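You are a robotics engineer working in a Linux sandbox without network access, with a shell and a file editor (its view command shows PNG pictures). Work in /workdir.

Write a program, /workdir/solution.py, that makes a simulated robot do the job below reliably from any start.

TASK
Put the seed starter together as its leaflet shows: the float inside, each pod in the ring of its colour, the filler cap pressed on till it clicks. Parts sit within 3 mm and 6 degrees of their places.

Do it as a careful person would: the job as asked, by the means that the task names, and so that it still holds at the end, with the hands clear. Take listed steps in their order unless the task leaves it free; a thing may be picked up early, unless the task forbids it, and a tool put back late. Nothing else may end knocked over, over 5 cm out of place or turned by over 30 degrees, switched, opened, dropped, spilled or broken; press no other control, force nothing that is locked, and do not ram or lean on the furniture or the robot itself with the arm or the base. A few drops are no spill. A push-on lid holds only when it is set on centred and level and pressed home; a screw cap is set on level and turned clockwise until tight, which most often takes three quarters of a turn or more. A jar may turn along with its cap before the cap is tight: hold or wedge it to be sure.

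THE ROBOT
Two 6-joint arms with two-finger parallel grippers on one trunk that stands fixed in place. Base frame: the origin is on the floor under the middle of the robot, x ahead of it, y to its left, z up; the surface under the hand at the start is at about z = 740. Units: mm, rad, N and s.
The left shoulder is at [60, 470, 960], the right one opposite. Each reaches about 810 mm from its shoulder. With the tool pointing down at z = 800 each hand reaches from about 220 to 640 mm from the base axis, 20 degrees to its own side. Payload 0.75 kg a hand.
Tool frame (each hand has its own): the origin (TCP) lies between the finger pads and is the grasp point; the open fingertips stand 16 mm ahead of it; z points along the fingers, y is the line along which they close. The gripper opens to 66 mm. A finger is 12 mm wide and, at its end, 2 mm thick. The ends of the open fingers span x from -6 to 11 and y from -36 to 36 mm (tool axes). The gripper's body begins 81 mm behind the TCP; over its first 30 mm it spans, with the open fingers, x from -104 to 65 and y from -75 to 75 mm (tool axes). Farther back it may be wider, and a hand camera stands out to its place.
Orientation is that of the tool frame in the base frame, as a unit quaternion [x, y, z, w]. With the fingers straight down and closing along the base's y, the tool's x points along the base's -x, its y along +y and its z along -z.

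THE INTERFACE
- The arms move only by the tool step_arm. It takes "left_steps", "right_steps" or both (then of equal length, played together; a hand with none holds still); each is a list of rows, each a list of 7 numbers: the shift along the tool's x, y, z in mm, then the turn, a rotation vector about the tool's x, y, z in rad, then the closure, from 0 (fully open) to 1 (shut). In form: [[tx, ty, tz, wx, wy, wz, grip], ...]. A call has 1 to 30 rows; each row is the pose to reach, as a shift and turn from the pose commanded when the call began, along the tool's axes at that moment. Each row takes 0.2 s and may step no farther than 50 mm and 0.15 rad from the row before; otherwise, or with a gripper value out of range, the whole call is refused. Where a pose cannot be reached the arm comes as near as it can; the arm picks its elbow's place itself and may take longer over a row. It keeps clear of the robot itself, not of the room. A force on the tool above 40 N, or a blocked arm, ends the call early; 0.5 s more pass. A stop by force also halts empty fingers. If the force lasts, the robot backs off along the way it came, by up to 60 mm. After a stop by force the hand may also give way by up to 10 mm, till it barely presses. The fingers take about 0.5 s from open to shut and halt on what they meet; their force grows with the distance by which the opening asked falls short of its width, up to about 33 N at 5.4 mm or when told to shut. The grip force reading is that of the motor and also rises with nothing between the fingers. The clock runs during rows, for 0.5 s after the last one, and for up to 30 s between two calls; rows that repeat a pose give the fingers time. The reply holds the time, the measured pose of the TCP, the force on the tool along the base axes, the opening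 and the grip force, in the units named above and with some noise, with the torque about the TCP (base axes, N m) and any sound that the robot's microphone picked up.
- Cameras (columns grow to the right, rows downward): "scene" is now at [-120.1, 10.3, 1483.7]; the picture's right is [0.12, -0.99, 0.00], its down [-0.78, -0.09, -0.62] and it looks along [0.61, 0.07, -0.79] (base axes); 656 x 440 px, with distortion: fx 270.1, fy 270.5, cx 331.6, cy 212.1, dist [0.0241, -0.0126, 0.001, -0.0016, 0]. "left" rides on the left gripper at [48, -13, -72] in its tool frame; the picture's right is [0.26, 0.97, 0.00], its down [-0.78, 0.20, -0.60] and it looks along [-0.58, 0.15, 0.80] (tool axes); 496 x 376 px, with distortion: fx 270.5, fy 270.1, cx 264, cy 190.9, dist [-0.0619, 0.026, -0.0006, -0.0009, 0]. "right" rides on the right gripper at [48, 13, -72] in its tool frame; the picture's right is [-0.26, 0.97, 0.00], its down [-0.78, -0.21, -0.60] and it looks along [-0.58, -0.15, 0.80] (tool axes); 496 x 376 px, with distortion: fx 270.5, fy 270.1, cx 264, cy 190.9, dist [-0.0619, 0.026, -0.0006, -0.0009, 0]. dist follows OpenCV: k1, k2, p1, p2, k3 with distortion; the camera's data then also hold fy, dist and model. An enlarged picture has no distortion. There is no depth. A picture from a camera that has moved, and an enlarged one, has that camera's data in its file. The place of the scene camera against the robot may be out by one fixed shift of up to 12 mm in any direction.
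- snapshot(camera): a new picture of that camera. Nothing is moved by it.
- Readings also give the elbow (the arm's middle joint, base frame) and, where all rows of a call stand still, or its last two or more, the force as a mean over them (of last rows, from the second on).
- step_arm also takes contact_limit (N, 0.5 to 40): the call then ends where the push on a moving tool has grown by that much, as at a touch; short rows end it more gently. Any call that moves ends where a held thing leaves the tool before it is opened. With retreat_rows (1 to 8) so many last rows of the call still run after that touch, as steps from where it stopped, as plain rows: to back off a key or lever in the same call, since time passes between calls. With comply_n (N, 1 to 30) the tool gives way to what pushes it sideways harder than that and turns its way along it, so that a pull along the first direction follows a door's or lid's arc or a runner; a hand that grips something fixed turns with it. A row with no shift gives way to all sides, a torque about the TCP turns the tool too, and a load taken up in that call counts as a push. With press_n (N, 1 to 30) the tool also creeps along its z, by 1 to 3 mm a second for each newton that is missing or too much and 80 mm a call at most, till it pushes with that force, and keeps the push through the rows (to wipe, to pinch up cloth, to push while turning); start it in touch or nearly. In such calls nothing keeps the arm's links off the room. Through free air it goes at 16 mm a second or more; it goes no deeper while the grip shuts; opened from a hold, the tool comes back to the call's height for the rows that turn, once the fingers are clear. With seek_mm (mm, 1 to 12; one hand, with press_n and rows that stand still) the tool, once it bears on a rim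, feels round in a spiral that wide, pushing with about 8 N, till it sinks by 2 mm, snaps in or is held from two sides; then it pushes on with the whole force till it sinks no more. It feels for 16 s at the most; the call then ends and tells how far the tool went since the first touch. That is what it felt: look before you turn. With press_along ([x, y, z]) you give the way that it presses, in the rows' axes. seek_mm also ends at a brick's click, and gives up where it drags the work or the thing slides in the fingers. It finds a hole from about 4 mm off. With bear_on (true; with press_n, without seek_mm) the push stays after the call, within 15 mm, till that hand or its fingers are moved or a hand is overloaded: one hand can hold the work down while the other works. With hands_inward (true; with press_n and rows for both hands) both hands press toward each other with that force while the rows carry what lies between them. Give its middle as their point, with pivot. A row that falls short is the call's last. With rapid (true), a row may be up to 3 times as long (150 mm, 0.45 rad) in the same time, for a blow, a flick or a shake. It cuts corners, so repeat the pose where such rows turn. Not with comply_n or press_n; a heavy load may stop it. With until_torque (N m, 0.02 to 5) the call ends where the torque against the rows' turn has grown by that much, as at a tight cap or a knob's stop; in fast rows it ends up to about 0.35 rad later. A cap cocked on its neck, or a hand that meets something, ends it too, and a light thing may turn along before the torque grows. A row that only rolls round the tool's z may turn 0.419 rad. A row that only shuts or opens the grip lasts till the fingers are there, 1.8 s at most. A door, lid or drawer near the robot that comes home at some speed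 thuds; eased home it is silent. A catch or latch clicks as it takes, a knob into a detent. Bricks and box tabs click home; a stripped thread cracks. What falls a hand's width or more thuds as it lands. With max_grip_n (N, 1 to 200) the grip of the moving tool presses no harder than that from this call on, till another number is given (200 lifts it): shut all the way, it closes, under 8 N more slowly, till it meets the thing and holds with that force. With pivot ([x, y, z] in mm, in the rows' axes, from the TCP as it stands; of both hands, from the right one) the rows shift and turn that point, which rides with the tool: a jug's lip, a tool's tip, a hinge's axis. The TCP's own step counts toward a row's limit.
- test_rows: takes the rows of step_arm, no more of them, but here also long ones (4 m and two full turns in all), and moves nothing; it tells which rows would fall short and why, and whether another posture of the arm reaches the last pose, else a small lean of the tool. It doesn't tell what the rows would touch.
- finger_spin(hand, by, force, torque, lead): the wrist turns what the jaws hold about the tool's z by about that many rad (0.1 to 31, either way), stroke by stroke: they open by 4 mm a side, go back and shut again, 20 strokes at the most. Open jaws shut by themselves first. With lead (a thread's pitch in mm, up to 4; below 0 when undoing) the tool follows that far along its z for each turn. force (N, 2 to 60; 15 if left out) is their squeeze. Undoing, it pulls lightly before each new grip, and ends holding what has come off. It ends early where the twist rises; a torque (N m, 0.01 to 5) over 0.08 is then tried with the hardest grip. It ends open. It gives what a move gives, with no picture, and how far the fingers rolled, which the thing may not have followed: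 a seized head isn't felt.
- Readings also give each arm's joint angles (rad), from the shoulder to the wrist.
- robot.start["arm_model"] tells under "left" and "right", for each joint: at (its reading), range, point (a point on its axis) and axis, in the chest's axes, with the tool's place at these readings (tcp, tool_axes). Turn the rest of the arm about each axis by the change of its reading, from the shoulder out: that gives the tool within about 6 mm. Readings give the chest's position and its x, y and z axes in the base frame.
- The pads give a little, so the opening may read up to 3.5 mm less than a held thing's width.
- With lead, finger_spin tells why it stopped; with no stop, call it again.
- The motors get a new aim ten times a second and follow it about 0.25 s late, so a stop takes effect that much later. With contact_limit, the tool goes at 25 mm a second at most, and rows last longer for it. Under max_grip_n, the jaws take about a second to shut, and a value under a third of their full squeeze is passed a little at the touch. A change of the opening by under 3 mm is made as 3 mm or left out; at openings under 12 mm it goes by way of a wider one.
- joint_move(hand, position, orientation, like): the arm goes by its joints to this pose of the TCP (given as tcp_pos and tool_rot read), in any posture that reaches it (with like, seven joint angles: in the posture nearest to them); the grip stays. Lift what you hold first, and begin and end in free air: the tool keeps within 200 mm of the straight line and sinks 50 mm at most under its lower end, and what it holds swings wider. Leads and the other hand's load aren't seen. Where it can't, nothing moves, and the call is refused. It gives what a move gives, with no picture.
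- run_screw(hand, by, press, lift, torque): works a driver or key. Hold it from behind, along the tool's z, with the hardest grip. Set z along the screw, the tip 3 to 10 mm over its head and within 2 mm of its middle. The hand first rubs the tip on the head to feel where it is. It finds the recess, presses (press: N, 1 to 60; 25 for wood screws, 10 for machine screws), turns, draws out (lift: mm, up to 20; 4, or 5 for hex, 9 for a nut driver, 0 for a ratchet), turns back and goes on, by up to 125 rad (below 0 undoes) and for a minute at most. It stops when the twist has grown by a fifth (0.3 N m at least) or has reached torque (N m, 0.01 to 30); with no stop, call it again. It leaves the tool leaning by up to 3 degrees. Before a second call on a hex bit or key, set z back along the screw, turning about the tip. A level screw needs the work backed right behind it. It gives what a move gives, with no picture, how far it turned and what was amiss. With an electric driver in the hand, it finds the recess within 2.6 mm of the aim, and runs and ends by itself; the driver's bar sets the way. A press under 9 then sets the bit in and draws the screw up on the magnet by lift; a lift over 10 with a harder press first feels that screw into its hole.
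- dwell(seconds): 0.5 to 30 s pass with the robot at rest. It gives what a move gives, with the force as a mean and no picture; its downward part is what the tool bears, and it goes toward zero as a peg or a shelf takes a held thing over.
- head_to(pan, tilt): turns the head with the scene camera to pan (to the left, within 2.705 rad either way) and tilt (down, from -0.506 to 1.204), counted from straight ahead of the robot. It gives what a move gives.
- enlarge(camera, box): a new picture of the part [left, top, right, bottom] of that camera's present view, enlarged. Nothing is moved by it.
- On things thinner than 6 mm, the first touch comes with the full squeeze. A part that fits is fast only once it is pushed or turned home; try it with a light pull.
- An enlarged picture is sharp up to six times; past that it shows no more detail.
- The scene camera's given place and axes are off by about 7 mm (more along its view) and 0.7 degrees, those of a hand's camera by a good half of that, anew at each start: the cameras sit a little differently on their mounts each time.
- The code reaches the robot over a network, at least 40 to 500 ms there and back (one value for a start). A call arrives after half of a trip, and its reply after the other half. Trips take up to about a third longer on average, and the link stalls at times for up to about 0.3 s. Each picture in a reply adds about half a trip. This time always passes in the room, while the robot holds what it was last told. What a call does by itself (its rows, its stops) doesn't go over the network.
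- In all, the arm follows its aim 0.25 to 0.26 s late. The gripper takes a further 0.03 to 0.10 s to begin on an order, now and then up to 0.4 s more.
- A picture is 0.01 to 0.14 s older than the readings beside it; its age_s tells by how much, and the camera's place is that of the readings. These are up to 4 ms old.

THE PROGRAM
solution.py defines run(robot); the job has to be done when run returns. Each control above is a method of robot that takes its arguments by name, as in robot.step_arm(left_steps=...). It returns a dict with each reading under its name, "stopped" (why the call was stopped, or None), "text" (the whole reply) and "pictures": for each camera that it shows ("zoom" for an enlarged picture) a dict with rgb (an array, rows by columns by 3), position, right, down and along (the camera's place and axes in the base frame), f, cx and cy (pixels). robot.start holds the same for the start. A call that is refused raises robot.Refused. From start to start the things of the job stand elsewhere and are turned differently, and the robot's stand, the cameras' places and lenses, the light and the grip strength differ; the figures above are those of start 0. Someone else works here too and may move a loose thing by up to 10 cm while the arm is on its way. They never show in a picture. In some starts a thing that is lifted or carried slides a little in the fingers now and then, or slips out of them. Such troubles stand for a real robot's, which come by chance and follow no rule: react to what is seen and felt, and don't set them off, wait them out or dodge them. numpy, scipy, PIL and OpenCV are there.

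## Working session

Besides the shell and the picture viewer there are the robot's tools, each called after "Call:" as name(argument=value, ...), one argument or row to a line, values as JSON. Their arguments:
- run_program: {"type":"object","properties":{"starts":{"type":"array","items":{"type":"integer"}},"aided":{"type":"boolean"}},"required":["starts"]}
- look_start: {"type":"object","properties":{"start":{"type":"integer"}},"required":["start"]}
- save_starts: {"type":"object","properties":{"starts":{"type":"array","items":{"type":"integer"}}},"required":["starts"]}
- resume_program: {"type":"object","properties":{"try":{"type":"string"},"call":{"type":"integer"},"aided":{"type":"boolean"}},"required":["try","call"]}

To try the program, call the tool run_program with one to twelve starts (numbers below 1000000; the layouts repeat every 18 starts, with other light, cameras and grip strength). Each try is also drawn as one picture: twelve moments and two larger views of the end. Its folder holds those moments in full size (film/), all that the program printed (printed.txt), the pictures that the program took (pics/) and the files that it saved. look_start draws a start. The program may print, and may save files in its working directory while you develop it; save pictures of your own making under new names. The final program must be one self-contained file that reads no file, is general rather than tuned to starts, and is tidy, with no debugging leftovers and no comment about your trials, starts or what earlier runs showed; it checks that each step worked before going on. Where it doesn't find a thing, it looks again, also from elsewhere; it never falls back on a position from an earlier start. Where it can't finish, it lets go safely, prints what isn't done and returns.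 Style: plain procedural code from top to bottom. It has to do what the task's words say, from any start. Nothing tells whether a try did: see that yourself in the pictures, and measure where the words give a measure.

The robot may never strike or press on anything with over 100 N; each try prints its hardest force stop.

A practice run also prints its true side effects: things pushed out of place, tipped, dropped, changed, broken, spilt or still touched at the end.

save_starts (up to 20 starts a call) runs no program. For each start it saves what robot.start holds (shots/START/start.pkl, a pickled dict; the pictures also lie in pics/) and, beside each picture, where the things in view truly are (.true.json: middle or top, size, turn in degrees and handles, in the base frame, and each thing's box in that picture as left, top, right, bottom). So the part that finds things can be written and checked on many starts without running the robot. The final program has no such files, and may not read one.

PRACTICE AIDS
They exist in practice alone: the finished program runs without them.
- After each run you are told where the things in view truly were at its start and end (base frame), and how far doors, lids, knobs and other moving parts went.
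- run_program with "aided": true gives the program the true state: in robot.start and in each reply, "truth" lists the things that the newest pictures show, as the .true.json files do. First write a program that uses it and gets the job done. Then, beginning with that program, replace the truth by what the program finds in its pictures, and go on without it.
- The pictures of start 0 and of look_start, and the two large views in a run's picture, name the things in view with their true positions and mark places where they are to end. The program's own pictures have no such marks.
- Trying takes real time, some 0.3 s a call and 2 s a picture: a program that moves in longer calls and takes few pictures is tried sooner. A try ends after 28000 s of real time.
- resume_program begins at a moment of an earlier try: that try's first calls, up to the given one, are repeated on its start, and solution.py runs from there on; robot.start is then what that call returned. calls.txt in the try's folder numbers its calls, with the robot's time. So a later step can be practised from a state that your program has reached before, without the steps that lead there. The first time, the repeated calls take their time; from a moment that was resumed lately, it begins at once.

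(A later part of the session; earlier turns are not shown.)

View /workdir/pics/a.png

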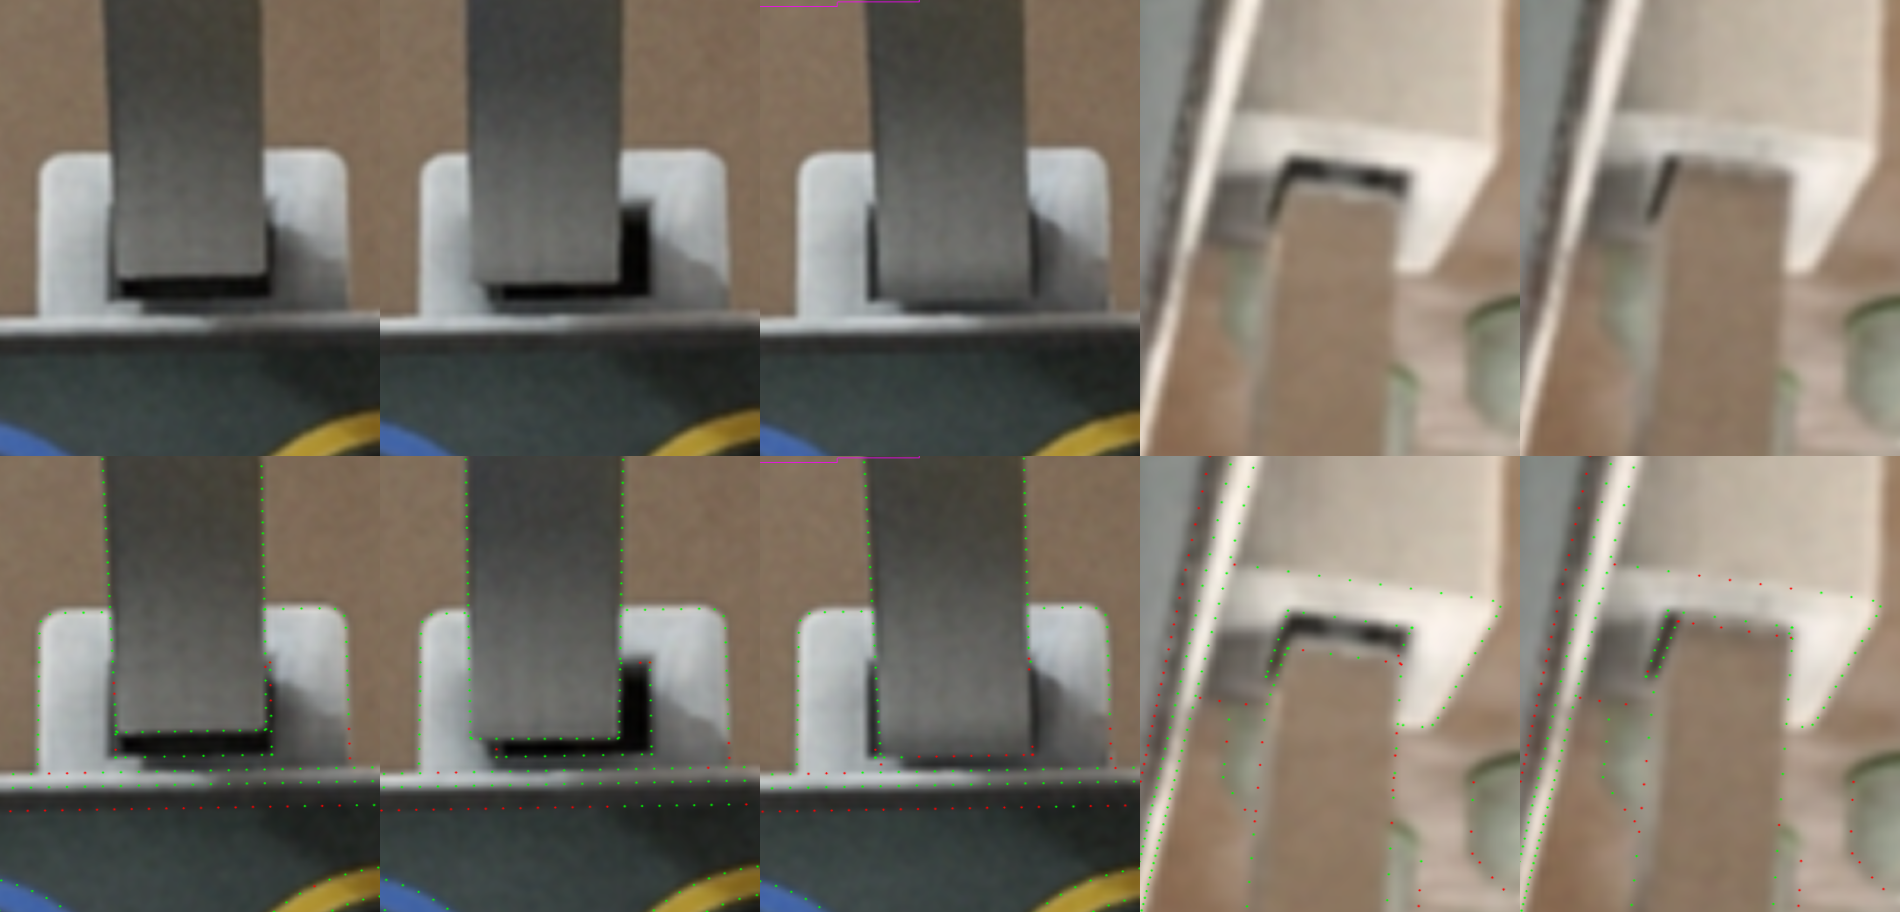

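```bash
cd /workdir; ls; wc -l src/*.py dev/*.py; cat dev/build.sh; cat src/10_geom.py src/20_arm.py
```

```text
dev
pics
runs
shots
solution.py
src
start0
    80 src/10_geom.py
   188 src/20_arm.py
   340 src/30_vision.py
    93 src/40_parts.py
   126 src/50_views.py
   275 src/60_world.py
   179 src/70_moves.py
   298 src/80_job.py
    56 dev/base.py
    23 dev/base2.py
    21 dev/e1.py
    40 dev/e2.py
    22 dev/e3.py
    40 dev/e4.py
     6 dev/e5.py
   100 dev/hooks.py
    23 dev/kin.py
    92 dev/lib.py
    11 dev/mont.py
     6 dev/resume.py
     8 dev/show.py
    33 dev/util.py
  2060 total
#!/bin/bash
# build.sh [python line]  -> development build ; build.sh final -> clean build
cd /workdir
if [ "$1" = final ]; then cat src/*.py | grep -v '#D$' > solution.py; else (cat src/*.py dev/hooks.py; echo "$1") > solution.py; fi
python3 -m py_compile solution.py && rm -rf __pycache__
import cv2
import numpy as np
from scipy.linalg import block_diag
from scipy.optimize import linear_sum_assignment
from scipy.spatial import cKDTree
from scipy.spatial.transform import Rotation

# ---------------------------------------------------------------- poses (4 x 4 matrices, mm)

DEGREES = np.r_[1, 1, 1, [np.pi / 180] * 3]


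def rot(vector):
    return Rotation.from_rotvec(vector).as_matrix()


def rotvec(R):
    return Rotation.from_matrix(R).as_rotvec()


def rx(a):
    c, s = np.cos(a), np.sin(a)
    return np.array([[1, 0, 0], [0, c, -s], [0, s, c]])


def ry(a):
    c, s = np.cos(a), np.sin(a)
    return np.array([[c, 0, s], [0, 1, 0], [-s, 0, c]])


def rz(a):
    c, s = np.cos(a), np.sin(a)
    return np.array([[c, -s, 0], [s, c, 0], [0, 0, 1]])


def pose(p=(0, 0, 0), R=None):
    T = np.eye(4)
    T[:3, 3] = p
    if R is not None:
        T[:3, :3] = R
    return T


def inv(T):
    return np.linalg.inv(T)


def apply(T, points):
    return np.asarray(points, float) @ T[:3, :3].T + T[:3, 3]


def shifted(T, shift):
    return pose(T[:3, 3] + shift, T[:3, :3])


def nudged(T, step):
    """T moved by step = (shift, turn about its own origin), both along the outer axes."""
    return pose(T[:3, 3] + step[:3], rot(step[3:]) @ T[:3, :3])


def difference(A, B):
    """The step that takes B to A."""
    return np.r_[A[:3, 3] - B[:3, 3], rotvec(A[:3, :3] @ B[:3, :3].T)]


def yaw_of(T):
    return np.arctan2(T[1, 0] - T[0, 1], T[0, 0] + T[1, 1])


def lean_of(T):
    return np.arccos(np.clip(T[2, 2], -1, 1))


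def unit(v):
    return v / (np.linalg.norm(v, axis=-1, keepdims=True) + 1e-12)


def norm(v):
    return float(np.linalg.norm(v))


# ---------------------------------------------------------------- the arms

HANDS = ("left", "right")
OTHER = {"left": "right", "right": "left"}
SHOULDER = {"left": np.array([60.0, 470, 960]), "right": np.array([60.0, -470, 960])}
UPPER_ARM, FOREARM, HAND = np.array([59.55, 0, 300]), 300.0, 199.7
WRIST_TO_TOOL = np.array([[0, 0, 1.0], [0, 1, 0], [-1, 0, 0]])
JOINT_LAG = np.array([[-2, 4, 2, -2, -5, -2], [3, 27, 18, 2, 6, 2]]) * 1e-3  # reading less command: rising, falling
JOINT_JUMP = np.array([2.5, 3, 3.5, 3, 3.5, 3]) * 1e-3  # how far a sticking joint lands from its aim
STIFFNESS = np.array([43, 265, 227, 10, 37, 10]) * 1e3  # N mm a radian
ARM = {}


class Setback(Exception):
    """A step did not go as planned."""


def forward(hand, q):
    upper = rz(q[0]) @ ry(q[1])
    fore = upper @ ry(q[2] - np.pi / 2)
    wrist = fore @ rx(q[3]) @ ry(q[4]) @ rx(q[5])
    return pose(SHOULDER[hand] + upper @ UPPER_ARM + fore[:, 0] * FOREARM + wrist[:, 0] * HAND, wrist @ WRIST_TO_TOOL)


def backward(hand, T):
    """The joint angles for a tool pose as it would be read, and the wrist's distance from the shoulder."""
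    wrist = T[:3, 3] - T[:3, 2] * HAND - SHOULDER[hand]
    upper, stretch = norm(UPPER_ARM), norm(wrist)
    d = np.clip(stretch, 100, upper + FOREARM - 1)
    waist, rise = np.arctan2(wrist[1], wrist[0]), np.arctan2(wrist[2], np.hypot(wrist[0], wrist[1]))
    shoulder = np.arctan2(UPPER_ARM[2], UPPER_ARM[0]) - rise \
        - np.arccos((upper ** 2 + d * d - FOREARM ** 2) / (2 * upper * d))
    pitch = np.arccos((FOREARM ** 2 + d * d - upper ** 2) / (2 * FOREARM * d)) - rise
    M = (rz(waist) @ ry(pitch)).T @ T[:3, :3] @ WRIST_TO_TOOL.T
    return np.array([waist, shoulder, pitch + np.pi / 2 - shoulder, np.arctan2(M[1, 0], -M[2, 0]),
                     np.arccos(np.clip(M[0, 0], -1, 1)), np.arctan2(M[0, 1], M[0, 2])]), stretch


def true_pose(hand, read):
    return pose(read[:3, 3] + ARM[hand]["shift"], read[:3, :3] @ ARM[hand]["twist"])


def tool(hand):
    """Where the tool truly is, by its reading and the error that the cameras last showed."""
    return true_pose(hand, ARM[hand]["read"])


def correct(hand, T):
    """Takes T for the true pose of the tool as it stands."""
    arm = ARM[hand]
    arm["shift"], arm["twist"] = T[:3, 3] - arm["read"][:3, 3], arm["read"][:3, :3].T @ T[:3, :3]
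    arm["seen at"] = arm["read"]
    if arm["held"]:
        arm["held"]["T"] = T @ arm["hold"]


def doubt(hand):
    """How sure the tool's pose is (3 x mm, 3 x degrees): the less, the farther it went since it was last seen."""
    step = difference(ARM[hand]["read"], ARM[hand]["seen at"])
    way = norm(step[:3]) + 300 * norm(step[3:])
    return np.repeat([min(0.8 + 0.03 * way, 7), min(0.3 + 0.008 * way, 2)], 3)


def effect_of_joints(hand, q, tip):
    """The step of a point of the tool for each radian of each joint."""
    here = forward(hand, q) @ pose(tip)
    return np.stack([difference(forward(hand, q + 1e-4 * e) @ pose(tip), here) / 1e-4 for e in np.eye(6)], axis=1)


def joints(hand, T):
    return backward(hand, pose(T[:3, 3] - ARM[hand]["shift"], T[:3, :3] @ ARM[hand]["twist"].T))


def strain(hand, T):
    """How awkward a true tool pose is for the arm; from 1 on it is not used."""
    q, stretch = joints(hand, T)
    return max((stretch - 500) / 94, (0.6 - q[4]) / 0.42, (q[4] - 1.6) / 0.45, (0.25 - q[1]) / 0.23,
               (q[2] - 2.3) / 0.6, (abs(q[3]) - 0.4) / 1.0, (abs(q[5]) - 1.5) / 1.3, (abs(q[0]) - 1.3) / 0.4, 0)


def take_in(reply):
    for hand in HANDS:
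        arm = ARM[hand]
        q = np.array(reply[hand + "_joint angles"])[[0, 1, 3, 4, 5, 6]]
        arm["q"] = q * ([-1, 1, 1, -1, 1, -1] if hand == "left" else 1)
        arm["read"] = pose(reply[hand + "_tcp_pos"], forward(hand, arm["q"])[:3, :3])
        arm["gap"] = reply[hand + "_finger_gap"]
        arm["force"] = np.array(reply[hand + "_contact_force"])
        if arm["held"]:
            arm["held"]["T"] = tool(hand) @ arm["hold"]
    return reply


def take_command(robot, hand, reply):
    """Makes the commanded pose known: it becomes the one that the reply reads."""
    take_in(reply)
    ARM[hand]["command"] = ARM[hand]["read"]
    ARM[hand]["grip"] = float(np.clip(1 - ARM[hand]["gap"] / 66, 0, 1))
    return take_in(robot.joint_move(hand=hand, position=reply[hand + "_tcp_pos"],
                                    orientation=reply[hand + "_tool_rot"], like=reply[hand + "_joint angles"]))


def play(robot, hand, commands, **options):
    """Sends commanded poses as rows. Gives the reason of a stop that the options allow for, or None."""
    arm = ARM[hand]
    poses = [arm["command"]]
    for T in commands:
        start, step = poses[-1], difference(T, poses[-1])
        count = int(max(norm(step[:3]) / 48, norm(step[3:]) / 0.14)) + 1
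        poses += [nudged(start, step * (k + 1) / count) for k in range(count)]
    for first in range(1, len(poses), 30):
        chunk = [inv(arm["command"]) @ T for T in poses[first:first + 30]]
        rows = [[*map(float, T[:3, 3]), *map(float, rotvec(T[:3, :3])), arm["grip"]] for T in chunk]
        reply = take_in(robot.step_arm(**{hand + "_steps": rows}, **options))
        arm["clicked"] |= "snap" in reply["text"] or "click" in reply["text"]
        arm["command"] = arm["read"] if reply["stopped"] else poses[first:first + 30][-1]
        if reply["stopped"] and not options:
            raise Setback(f"the {hand} arm was stopped: {reply['stopped']}")
        if reply["stopped"]:
            return reply["stopped"]
    return None


def follow(robot, hand, path, push=None, tip=(0, 0, 0)):
    """Goes through joint angles, commanding each joint ahead by what its friction will hold it back.
    With push, the joints are also wound up so that the point tip of the tool presses down with that force."""
    arm = ARM[hand]
    last, lag = arm["q"], arm["q"] - backward(hand, arm["command"])[0]
    lag = np.clip(lag, arm["lag"][0] - 0.005, arm["lag"][1] + 0.005)
    commands, run = [], np.zeros(6)
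    for q, force in zip(path, np.broadcast_to(push or 0 if np.ndim(push) == 0 else push, len(path))):
        move = q - last
        lag += np.clip(np.where(move > 0, *arm["lag"]) - lag, -6 * np.abs(move), 6 * np.abs(move))
        run = np.where(run * move >= 0, run, 0) + move
        wound = effect_of_joints(hand, q, tip)[2] * force / STIFFNESS if force else 0
        commands.append(forward(hand, q - lag - wound))
        last = q
    play(robot, hand, commands)
    if push is None:
        miss = np.clip(arm["q"] - last, -0.01, 0.01)
        arm["lag"] += 0.25 * miss * np.array([run > 0.015, run < -0.015])


def eased(count):
    s = np.arange(1, count + 1) / count
    return 0.35 * s + 0.65 * s * s * (3 - 2 * s)


def glide(robot, hand, goal, pace=20.0, **options):
    """Takes the tool straight to a true pose, by about pace mm a row."""
    start = tool(hand)
    step = difference(goal, start)
    count = int(max(norm(step[:3]), 300 * norm(step[3:])) / pace) + 2
    follow(robot, hand, [joints(hand, nudged(start, step * s))[0] for s in eased(count)], **options)


def settle(robot, hand, goal, tip, leeway, tries=8):
    """Brings the point tip of the tool to within leeway (3 x mm, 3 x degrees) of its place in the goal pose.
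    The joints move in small jumps, so each try moves only those of them that promise the best result."""
    arm = ARM[hand]
    scale = np.array(leeway, float) * DEGREES
    for attempt in range(tries + 1):
        miss = difference(goal @ pose(tip), tool(hand) @ pose(tip)) / scale
        note("  settle", miss * scale / DEGREES)  #D
        if max(norm(miss[:2]), *np.abs(miss[2:])) < 1 or attempt == tries:
            return attempt < tries
        effect = effect_of_joints(hand, arm["q"], tip) / scale[:, None]
        options = []
        for subset in range(1, 64):
            used = (subset >> np.arange(6)) & 1
            A = effect * used
            move = np.linalg.solve(A.T @ A + np.eye(6) * 100, A.T @ miss)
            options.append((np.sum((miss - A @ move) ** 2) + np.sum((A * JOINT_JUMP) ** 2), subset, move))
        move = min(options)[2]
        command = backward(hand, arm["command"])[0]
        slack = (arm["q"] - command - np.where(move > 0, *arm["lag"])) * np.sign(move)
        command += move + np.sign(move) * np.maximum(slack, 0) * (np.abs(move) > 5e-4)
        before = arm["q"], backward(hand, arm["command"])[0]  #D
        play(robot, hand, [forward(hand, command)])
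        DEV.setdefault("moves", []).append((hand, *before, move, command, arm["q"], arm["lag"].copy()))  #D


def set_jaws(robot, hand, gap, force=200):
    """Opens the jaws to gap, or with gap 0 shuts them with that force."""
    ARM[hand]["grip"] = float(np.clip(1 - gap / 66, 0, 1))
    return play(robot, hand, [ARM[hand]["command"]] * (1 if gap else 3), max_grip_n=force)
```

```bash
cd /workdir; cat src/30_vision.py
```

```text
# ---------------------------------------------------------------- solids and their visible edges


def solid(profile, at=(0, 0, 0), core=(0, 0), rim=None, lines=None, hides=True, fine=False):
    """A profile [(r, z), ...], material on its left, swept round a rectangle of half sizes core.

    rim is the colour by which its outline is known; lines gives {corner: (colour, side)} for edges
    within the outline, where side is 1 if that colour lies before the corner and -1 if after it.
    A fine solid is looked for only in close pictures."""
    profile = np.array(profile, float)
    low, size = profile[:, 1].min(), np.array([profile[:, 0].max(), np.ptp(profile[:, 1])])
    section = np.zeros((int(size[1] * 4) + 1, int(size[0] * 4) + 1), np.uint8)
    cv2.fillPoly(section, [np.round((profile - (0, low)) * 4).astype(np.int32)], 1)
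    return dict(profile=profile, frame=pose(at), core=np.array(core, float), rim=rim, lines=lines or {},
                hides=hides, fine=fine, section=section, low=low,
                box=np.array([[*(-size[0] - np.array(core)), low], [*(size[0] + np.array(core)), low + size[1]]]))


def wire(start, end, out, colour):
    """A single straight edge, with colour on the side away from out."""
    ends = np.array([start, end], float)
    return dict(ends=ends, out=np.array(out, float), colour=colour, frame=pose(), hides=False, fine=False,
                box=np.sort(ends, axis=0))


def inside(part, points):
    """Which of the points (in the solid's frame) lie in its material."""
    r = np.hypot(*np.maximum(np.abs(points[:, :2]) - part["core"], 0).T)
    column, row = np.round(r * 4).astype(int), np.round((points[:, 2] - part["low"]) * 4).astype(int)
    near = (row >= 0) & (row < part["section"].shape[0]) & (column < part["section"].shape[1])
    near[near] = part["section"][row[near], column[near]] > 0
    return near


def outline(core, radius, spacing):
    """Points round a core rectangle, with their outward directions."""
    count = max(2, int(np.ceil(radius * np.pi / 2 / spacing)))
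    bases, directions = [], []
    corners = core * np.array([[1, 1], [-1, 1], [-1, -1], [1, -1], [1, 1]])
    for k in range(4):
        turn = (k + (np.arange(count) + 0.5) / count) * np.pi / 2
        length = int(round(norm(corners[k + 1] - corners[k]) / spacing))
        along = (np.arange(length)[:, None] + 0.5) / max(length, 1)
        bases += [np.tile(corners[k], (count, 1)), corners[k] + along * (corners[k + 1] - corners[k])]
        turn = np.r_[turn, np.full(length, (k + 1) * np.pi / 2)]
        directions.append(np.c_[np.cos(turn), np.sin(turn)])
    return np.vstack(bases), np.vstack(directions)


def solid_edges(part, eye, spacing):
    """The edges of a solid as seen from eye: a list of (points, tangents, outward ways, colour, is outline)."""
    if "ends" in part:
        start, end = part["ends"]
        count = int(norm(end - start) / spacing) + 1
        return [(start + (np.arange(count)[:, None] + 0.5) / count * (end - start),
                 np.tile(unit(end - start), (count, 1)), np.tile(part["out"], (count, 1)), part["colour"], False)]
    profile, found = part["profile"], []
    step = unit(np.diff(profile, axis=0))
    normal = np.c_[step[:, 1], -step[:, 0]]
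    for i in range(len(profile)):
        line = part["lines"].get(i)
        if profile[i, 0] + part["core"].max() < 1 or not (line or part["rim"]):
            continue
        before, after = max(i - 1, 0), min(i, len(step) - 1)
        base, way = outline(part["core"], profile[i, 0], spacing)
        points = np.c_[base + way * profile[i, 0], np.full(len(way), profile[i, 1])]
        tangents = np.c_[-way[:, 1], way[:, 0], np.zeros(len(way))]
        faces = [np.c_[way * normal[k, 0], np.full(len(way), normal[k, 1])] for k in (before, after)]
        seen = [np.sum(face * unit(eye - points), axis=1) for face in faces]
        if part["rim"] and step[before, 0] * step[after, 1] - step[before, 1] * step[after, 0] > 0:
            keep = seen[0] * seen[1] < 0
            found.append((points[keep], tangents[keep], (faces[0] + faces[1])[keep], part["rim"], True))
        if line:
            keep = (seen[0] > 0.03) & (seen[1] > 0.03) if line[0] == "any" or before == after \
                else seen[0 if line[1] > 0 else 1] > 0.03
            k = before if line[1] > 0 else after
            out = np.c_[way * step[k, 0], np.full(len(way), step[k, 1])] * line[1]
            found.append((points[keep], tangents[keep], out[keep], line[0], False))
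    for k in range(len(step) if part["rim"] else 0):
        if normal[k, 0] < 0.2:
            continue
        length = norm(profile[k + 1] - profile[k])
        count = int(round(length / spacing))
        run = profile[k] + (np.arange(count)[:, None] + 0.5) / max(count, 1) * (profile[k + 1] - profile[k])
        for corner in np.unique(part["core"] * np.array([[1, 1], [-1, 1], [-1, -1], [1, -1]]) + 0.0, axis=0):
            to_eye = eye[:2] - corner
            c = (profile[k, 0] - normal[k, 1] * (eye[2] - profile[k, 1]) / normal[k, 0]) / (norm(to_eye) + 1e-9)
            for turn in (np.arctan2(to_eye[1], to_eye[0]) + np.array([-1, 1]) * np.arccos(c)) if abs(c) < 1 else []:
                way = np.array([np.cos(turn), np.sin(turn)])
                if count and np.all(way * corner >= 0):
                    found.append((np.c_[corner + run[:, :1] * way, run[:, 1]],
                                  np.tile(np.r_[way * step[k, 0], step[k, 1]], (count, 1)),
                                  np.tile(np.r_[way * normal[k, 0], normal[k, 1]], (count, 1)), part["rim"], True))
    return found


def crossed(points, ways, things):
    """Which rays from the points, along the ways given with their lengths, pass through the things."""
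    lengths, ways = np.linalg.norm(ways, axis=1), unit(ways)
    blocked = np.zeros(len(points), bool)
    for shape, T in things if len(points) else []:
        for part in [part for part in shape if part["hides"]]:
            back = inv(T @ part["frame"])
            start, way = apply(back, points), ways @ back[:3, :3].T
            ends = (part["box"][:, None] - start) / np.where(np.abs(way) < 1e-9, 1e-9, way)
            first = np.maximum(ends.min(axis=0).max(axis=1), 3.5)
            last = np.minimum(ends.max(axis=0).min(axis=1), lengths)
            hit = np.flatnonzero((last > first) & ~blocked)
            if len(hit):
                count = int(min((last - first)[hit].max() / 1.2, 150)) + 2
                t = first[hit, None] + (last - first)[hit, None] * np.linspace(0, 1, count)
                probes = start[hit, None] + t[..., None] * way[hit, None]
                depth = inside(part, probes.reshape(-1, 3)).reshape(len(hit), count)
                blocked[hit] = depth.any(axis=1)
    return blocked


# ---------------------------------------------------------------- pictures

GAMMA = 1.6


def make_view(picture):
    """A picture with its camera's pose as given."""
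    u, _, v = np.linalg.svd(np.array([picture["right"], picture["down"], picture["along"]], float).T)
    return dict(image=cv2.GaussianBlur(picture["rgb"].astype(np.float32), (0, 0), 0.7),
                T=pose(picture["position"], u @ v), f=np.array([picture["f"], picture.get("fy", picture["f"])]),
                centre=np.array([picture["cx"], picture["cy"]]), dist=picture.get("dist", [0] * 5), cover=None)


def to_pixels(view, points):
    """Pixels of points given in the camera's frame."""
    x, y = (points[..., :2] / np.maximum(points[..., 2:], 1)).T
    k1, k2, p1, p2 = view["dist"][:4]
    r = np.minimum(x * x + y * y, 2.5)
    gain = 1 + k1 * r + k2 * r * r
    return np.array([x * gain + 2 * p1 * x * y + p2 * (r + 2 * x * x),
                     y * gain + 2 * p2 * x * y + p1 * (r + 2 * y * y)]).T * view["f"] + view["centre"]


def project(view, points):
    return to_pixels(view, apply(inv(view["T"]), points))


def on_plane(view, pixel, z):
    """Where the ray through a pixel meets the level z."""
    target = np.r_[(np.asarray(pixel) - view["centre"]) / view["f"], 1] * 100
    ray = target.copy()
    for _ in range(4):
        ray[:2] -= (to_pixels(view, ray) - pixel) / view["f"] * 100
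    ray = view["T"][:3, :3] @ ray
    return view["T"][:3, 3] + ray * (z - view["T"][2, 3]) / ray[2]


def sample(image, pixels):
    flat = pixels.reshape(len(pixels), -1, 2).astype(np.float32)
    got = cv2.remap(image, flat[..., 0], flat[..., 1], cv2.INTER_LINEAR, borderMode=cv2.BORDER_REPLICATE)
    return got.reshape(pixels.shape[:-1] + image.shape[2:])


def likeness(rgb, colour):
    """How much pixels look like a colour; a clear edge is a step of about 1."""
    r, g, b = np.moveaxis(rgb, -1, 0) / (rgb.max(axis=-1) + 15)
    if colour == "red":
        value = (r - g - 1.3 * np.abs(g - b)) / 0.45
    elif colour == "yellow":
        value = (g - b - 1.1 * np.maximum(r - g, 1.5 * (g - r)) - 0.05) / 0.22
    elif colour == "blue":
        value = (b - np.maximum(g, r) - 0.02) / 0.18
    elif colour == "teal":
        value = (np.minimum(g, b) - r - 1.5 * np.maximum(b - g, 0) - 0.03) / 0.3
    elif colour == "orange":
        value = np.minimum((r - g - 0.2) / 0.22, (g - b - 0.04) / 0.1)
    elif colour == "green":
        value = (g - np.maximum(r, b) - 0.08) / 0.15
    elif colour == "pale":
        return np.minimum(g - r, 0.05) / 0.3 + np.log(rgb[..., 1] + 15) / 1.5
    else:
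        value = np.log(rgb.mean(axis=-1) + 15) / 0.7
        return value if colour == "light" else -value
    return np.clip(value, 0, 1)


def edges_in_view(view, group, T, others=(), pitch=4.0):
    """The unhidden edge points of a group [(shape, pose), ...] that stands at T, in the group's frame, with
    their tangents, outward ways and colours."""
    eye, to_camera = apply(inv(T), view["T"][:3, 3]), inv(view["T"]) @ T
    height, width = view["image"].shape[:2]
    found = [(np.zeros((0, 3)),) * 3 + (np.zeros(0, "U8"),)]
    for shape, place in group:
        for part in shape:
            frame = place @ part["frame"]
            middle = apply(to_camera @ frame, part["box"].mean(axis=0))
            size = norm(np.ptp(part["box"], axis=0)) / 2
            off = np.abs(to_pixels(view, middle) - (width / 2, height / 2)) - (width / 2, height / 2)
            if middle[2] < -size or (middle[2] > size and off.max() > 1.5 * size * view["f"][0] / (middle[2] - size)):
                continue
            spacing = pitch * max(norm(middle), 50) / view["f"][0]
            if part["fine"] and spacing > 0.8 * pitch:
                continue
            pieces = [(apply(frame, points), tangents @ frame[:3, :3].T, outs @ frame[:3, :3].T,
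                       np.full(len(points), colour, "U8"), np.full(len(points), is_rim and colour != "any"))
                      for points, tangents, outs, colour, is_rim in solid_edges(part, apply(inv(frame), eye), spacing)]
            if pieces:
                points, tangents, outs, colours, rims = [np.concatenate(column) for column in zip(*pieces)]
                beside = (points + 0.6 * unit(outs))[rims]
                rims[rims] = crossed(beside, beside - eye, [(shape, place)])
                found.append((points[~rims], tangents[~rims], outs[~rims], colours[~rims]))
    points, tangents, outs, colours = [np.concatenate(column) for column in zip(*found)]
    local = apply(to_camera, points)
    pixels = to_pixels(view, local)
    keep = (local[:, 2] > 20) & np.all((pixels > 4) & (pixels < (width - 5, height - 5)), axis=1)
    if view["cover"] is not None:
        keep[keep] = view["cover"][pixels[keep, 1].astype(int), pixels[keep, 0].astype(int)] == 0
    beside = (points + 0.6 * unit(outs))[keep]
    keep[keep] = ~crossed(beside, eye - beside, [*group, *[(shape, inv(T) @ place) for shape, place in others]])
    return points[keep], tangents[keep], outs[keep], colours[keep]


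def edge_pixels(view, T, edges):
    """Pixels and outward picture normals of edge points."""
    points, tangents, outs, _ = edges
    relative = inv(view["T"]) @ T
    pixels, ahead, out = [to_pixels(view, apply(relative, points + d)) for d in (0, 0.2 * tangents, 0.2 * outs)]
    normals = unit(ahead - pixels)[:, ::-1] * (1, -1)
    return pixels, normals * np.where(np.sum(normals * (out - pixels), axis=1) < 0, -1, 1)[:, None]


def contrast(inner, outer, colours):
    """How much the colours on two sides look like the expected edge, from 0 to 1."""
    change = np.linalg.norm(inner - outer, axis=-1) / (0.2 * (inner + outer).mean(axis=-1) + 12)
    strength = change / (change + 0.6)
    for colour in set(colours) - {"any"}:
        pick = colours == colour
        drop = likeness(inner[pick], colour) - likeness(outer[pick], colour)
        strength[pick] *= np.clip(drop * 3, 0, 1)
    return strength


def best_shift(view, T, edges, reach):
    """The shift in the picture, up to reach pixels, that lays the edges best on what is seen."""
    pick = np.unique(np.linspace(0, len(edges[0]) - 1, 160).astype(int))
    edges = [column[pick] for column in edges]
    pixels, normals = edge_pixels(view, T, edges)
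    best = np.zeros(2)
    while True:
        pace = max(reach / 12, 1.0)
        grid = np.arange(-reach, reach + 0.01, pace)
        shifts = best + np.stack(np.meshgrid(grid, grid), axis=-1).reshape(-1, 2)
        image = cv2.GaussianBlur(view["image"], (0, 0), pace / 2) if pace > 1.5 else view["image"]
        places, side = pixels[:, None] + shifts, normals[:, None] * max(1.3, 0.8 * pace)
        score = contrast(sample(image, places - side), sample(image, places + side), edges[3]).mean(axis=0)
        best = shifts[np.argmax(score * (1 - 0.1 * np.sum((shifts - best) ** 2, axis=1) / reach ** 2))]
        if pace <= 2:
            return best
        reach = 1.5 * pace


def match_edges(view, pixels, normals, colours, spread):
    """For each edge point the offset along its normal to the likeliest seen edge, and that edge's strength."""
    steps = np.arange(-np.ceil(2.5 * spread) - 3, np.ceil(2.5 * spread) + 3.1, 0.5)
    along = normals[:, ::-1] * (1, -1)
    line = pixels[:, None] + steps[:, None] * normals[:, None]
    rgb = sum(sample(view["image"], line + k * along[:, None]) for k in (-1.3, 0, 1.3)) / 3
    linear = (rgb / 255) ** GAMMA
    slope = np.linalg.norm(linear[:, 2:] - linear[:, :-2], axis=-1)
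    left, middle, right = slope[:, 1:-3], slope[:, 2:-2], slope[:, 3:-1]
    strength = contrast(rgb[:, :-6], rgb[:, 6:], colours) * ((middle >= left) & (middle > right))
    offsets = steps[3:-3] + 0.25 * (right - left) / np.maximum(2 * middle - left - right, 1e-6)
    best = np.arange(len(pixels)), np.argmax(strength * np.exp(-0.5 * (steps[3:-3] / (1.5 * spread)) ** 2), axis=1)
    return np.clip(offsets[best], steps[0], steps[-1]), strength[best]


def edge_terms(view, T, edges, spread):
    """Offsets of the seen edges, their strength, and how a step of the thing's pose moves them."""
    pixels, normals = edge_pixels(view, T, edges)
    offsets, strength = match_edges(view, pixels, normals, edges[3], spread)
    world = apply(T, edges[0])
    slope = np.stack([np.sum((project(view, world + 0.1 * e) - pixels) * normals, axis=1) / 0.1 for e in np.eye(3)], 1)
    return offsets, strength, np.c_[slope, np.cross(world - T[:3, 3], slope)]


def belief_of(sigma, frame, centre):
    """The weight of a step about centre, for a pose that is sure to sigma (3 x mm, 3 x degrees) in a frame."""
    effect = np.eye(6)
    effect[:3, 3:] = np.cross(np.eye(3), frame[:3, 3] - centre[:3, 3]).T
    effect = np.kron(np.eye(2), frame[:3, :3].T) @ effect / (np.array(sigma, float) * DEGREES)[:, None]
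    return effect.T @ effect


def adjust(sights, centre, beliefs, steps, spreads):
    """Finds the steps about centre, one for each belief, that lay all sights on their edges at once.

    A sight is (view, group in centre's frame, things in the way, sign of each step for that group).
    Gives the steps, their joint weight, and for each sight the share and count of agreeing edge points."""
    belief = sure = block_diag(*beliefs)
    steps = np.array(steps, float)
    for turn, spread in enumerate(spreads):
        poses = [nudged(centre, np.dot(signs, steps)) for *_, signs in sights]
        if turn in (0, 2):
            edges = [edges_in_view(view, group, T, others) for (view, group, others, _), T in zip(sights, poses)]
        terms = []
        for (view, *_, signs), T, seen in zip(sights, poses, edges):
            offsets, strength, moves = edge_terms(view, T, seen, spread) if len(seen[0]) > 3 else \
                (np.zeros(0), np.zeros(0), np.zeros((0, 6)))
            terms.append((offsets, strength, np.kron(signs, moves)))
        offsets, strength, moves = [np.concatenate(column) for column in zip(*terms)]
        trust = np.concatenate([np.full(len(term[0]), 2.0 * 60 / max(len(term[0]), 60)) for term in terms])
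        step = np.zeros(steps.size)
        for _ in range(4):
            w = trust * np.minimum(strength / 0.4, 1) ** 2 / (1 + ((offsets - moves @ step) / (0.8 * spread)) ** 2) ** 2
            sure = moves.T @ (moves * w[:, None]) + belief
            step = np.linalg.solve(sure, moves.T @ (w * offsets) - belief @ steps.ravel())
        steps += step.reshape(-1, 6)
    scores = []
    for offsets, strength, moves in terms:
        agree = (np.abs(offsets - moves @ step) < 1.2 * spread) * np.minimum(2 * (strength / 0.4) ** 2, 1)
        total = max(len(agree), 1)
        scores.append(dict(share=agree.sum() / total, count=int(agree.sum()), strength=agree @ strength / total,
                           visible=len(agree)))
    return steps, sure, scores


def fit(view, group, T, sigma, others=(), search=0.0, spreads=(4, 2.5, 1.5, 1, 1)):
    """Lays a group on its edges in a view. sigma (3 x mm, 3 x degrees) is how sure its pose is beforehand,
    search how far off (mm) it may be. Gives the pose, and the share and count of agreeing edge points."""
    belief, step = belief_of(sigma, pose(T[:3, 3]), T), np.zeros(6)
    edges = edges_in_view(view, group, T, others) if search else [()]
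    if len(edges[0]) > 11:
        world = apply(T, edges[0])
        shift = best_shift(view, T, edges, search * view["f"][0] / norm(world.mean(axis=0) - view["T"][:3, 3]))
        pixels = project(view, world)
        moves = np.stack([(project(view, apply(nudged(T, 1e-3 * e), edges[0])) - pixels).ravel() * 1e3
                          for e in np.eye(6)], axis=1) / np.sqrt(len(pixels))
        wanted = np.tile(shift, len(pixels)) / np.sqrt(len(pixels))
        step = np.linalg.solve(moves.T @ moves + belief, moves.T @ wanted)
    steps, sure, scores = adjust([(view, group, others, [1])], T, [belief], [step], spreads)
    return dict(scores[0], T=nudged(T, steps[0]), sure=sure)
```

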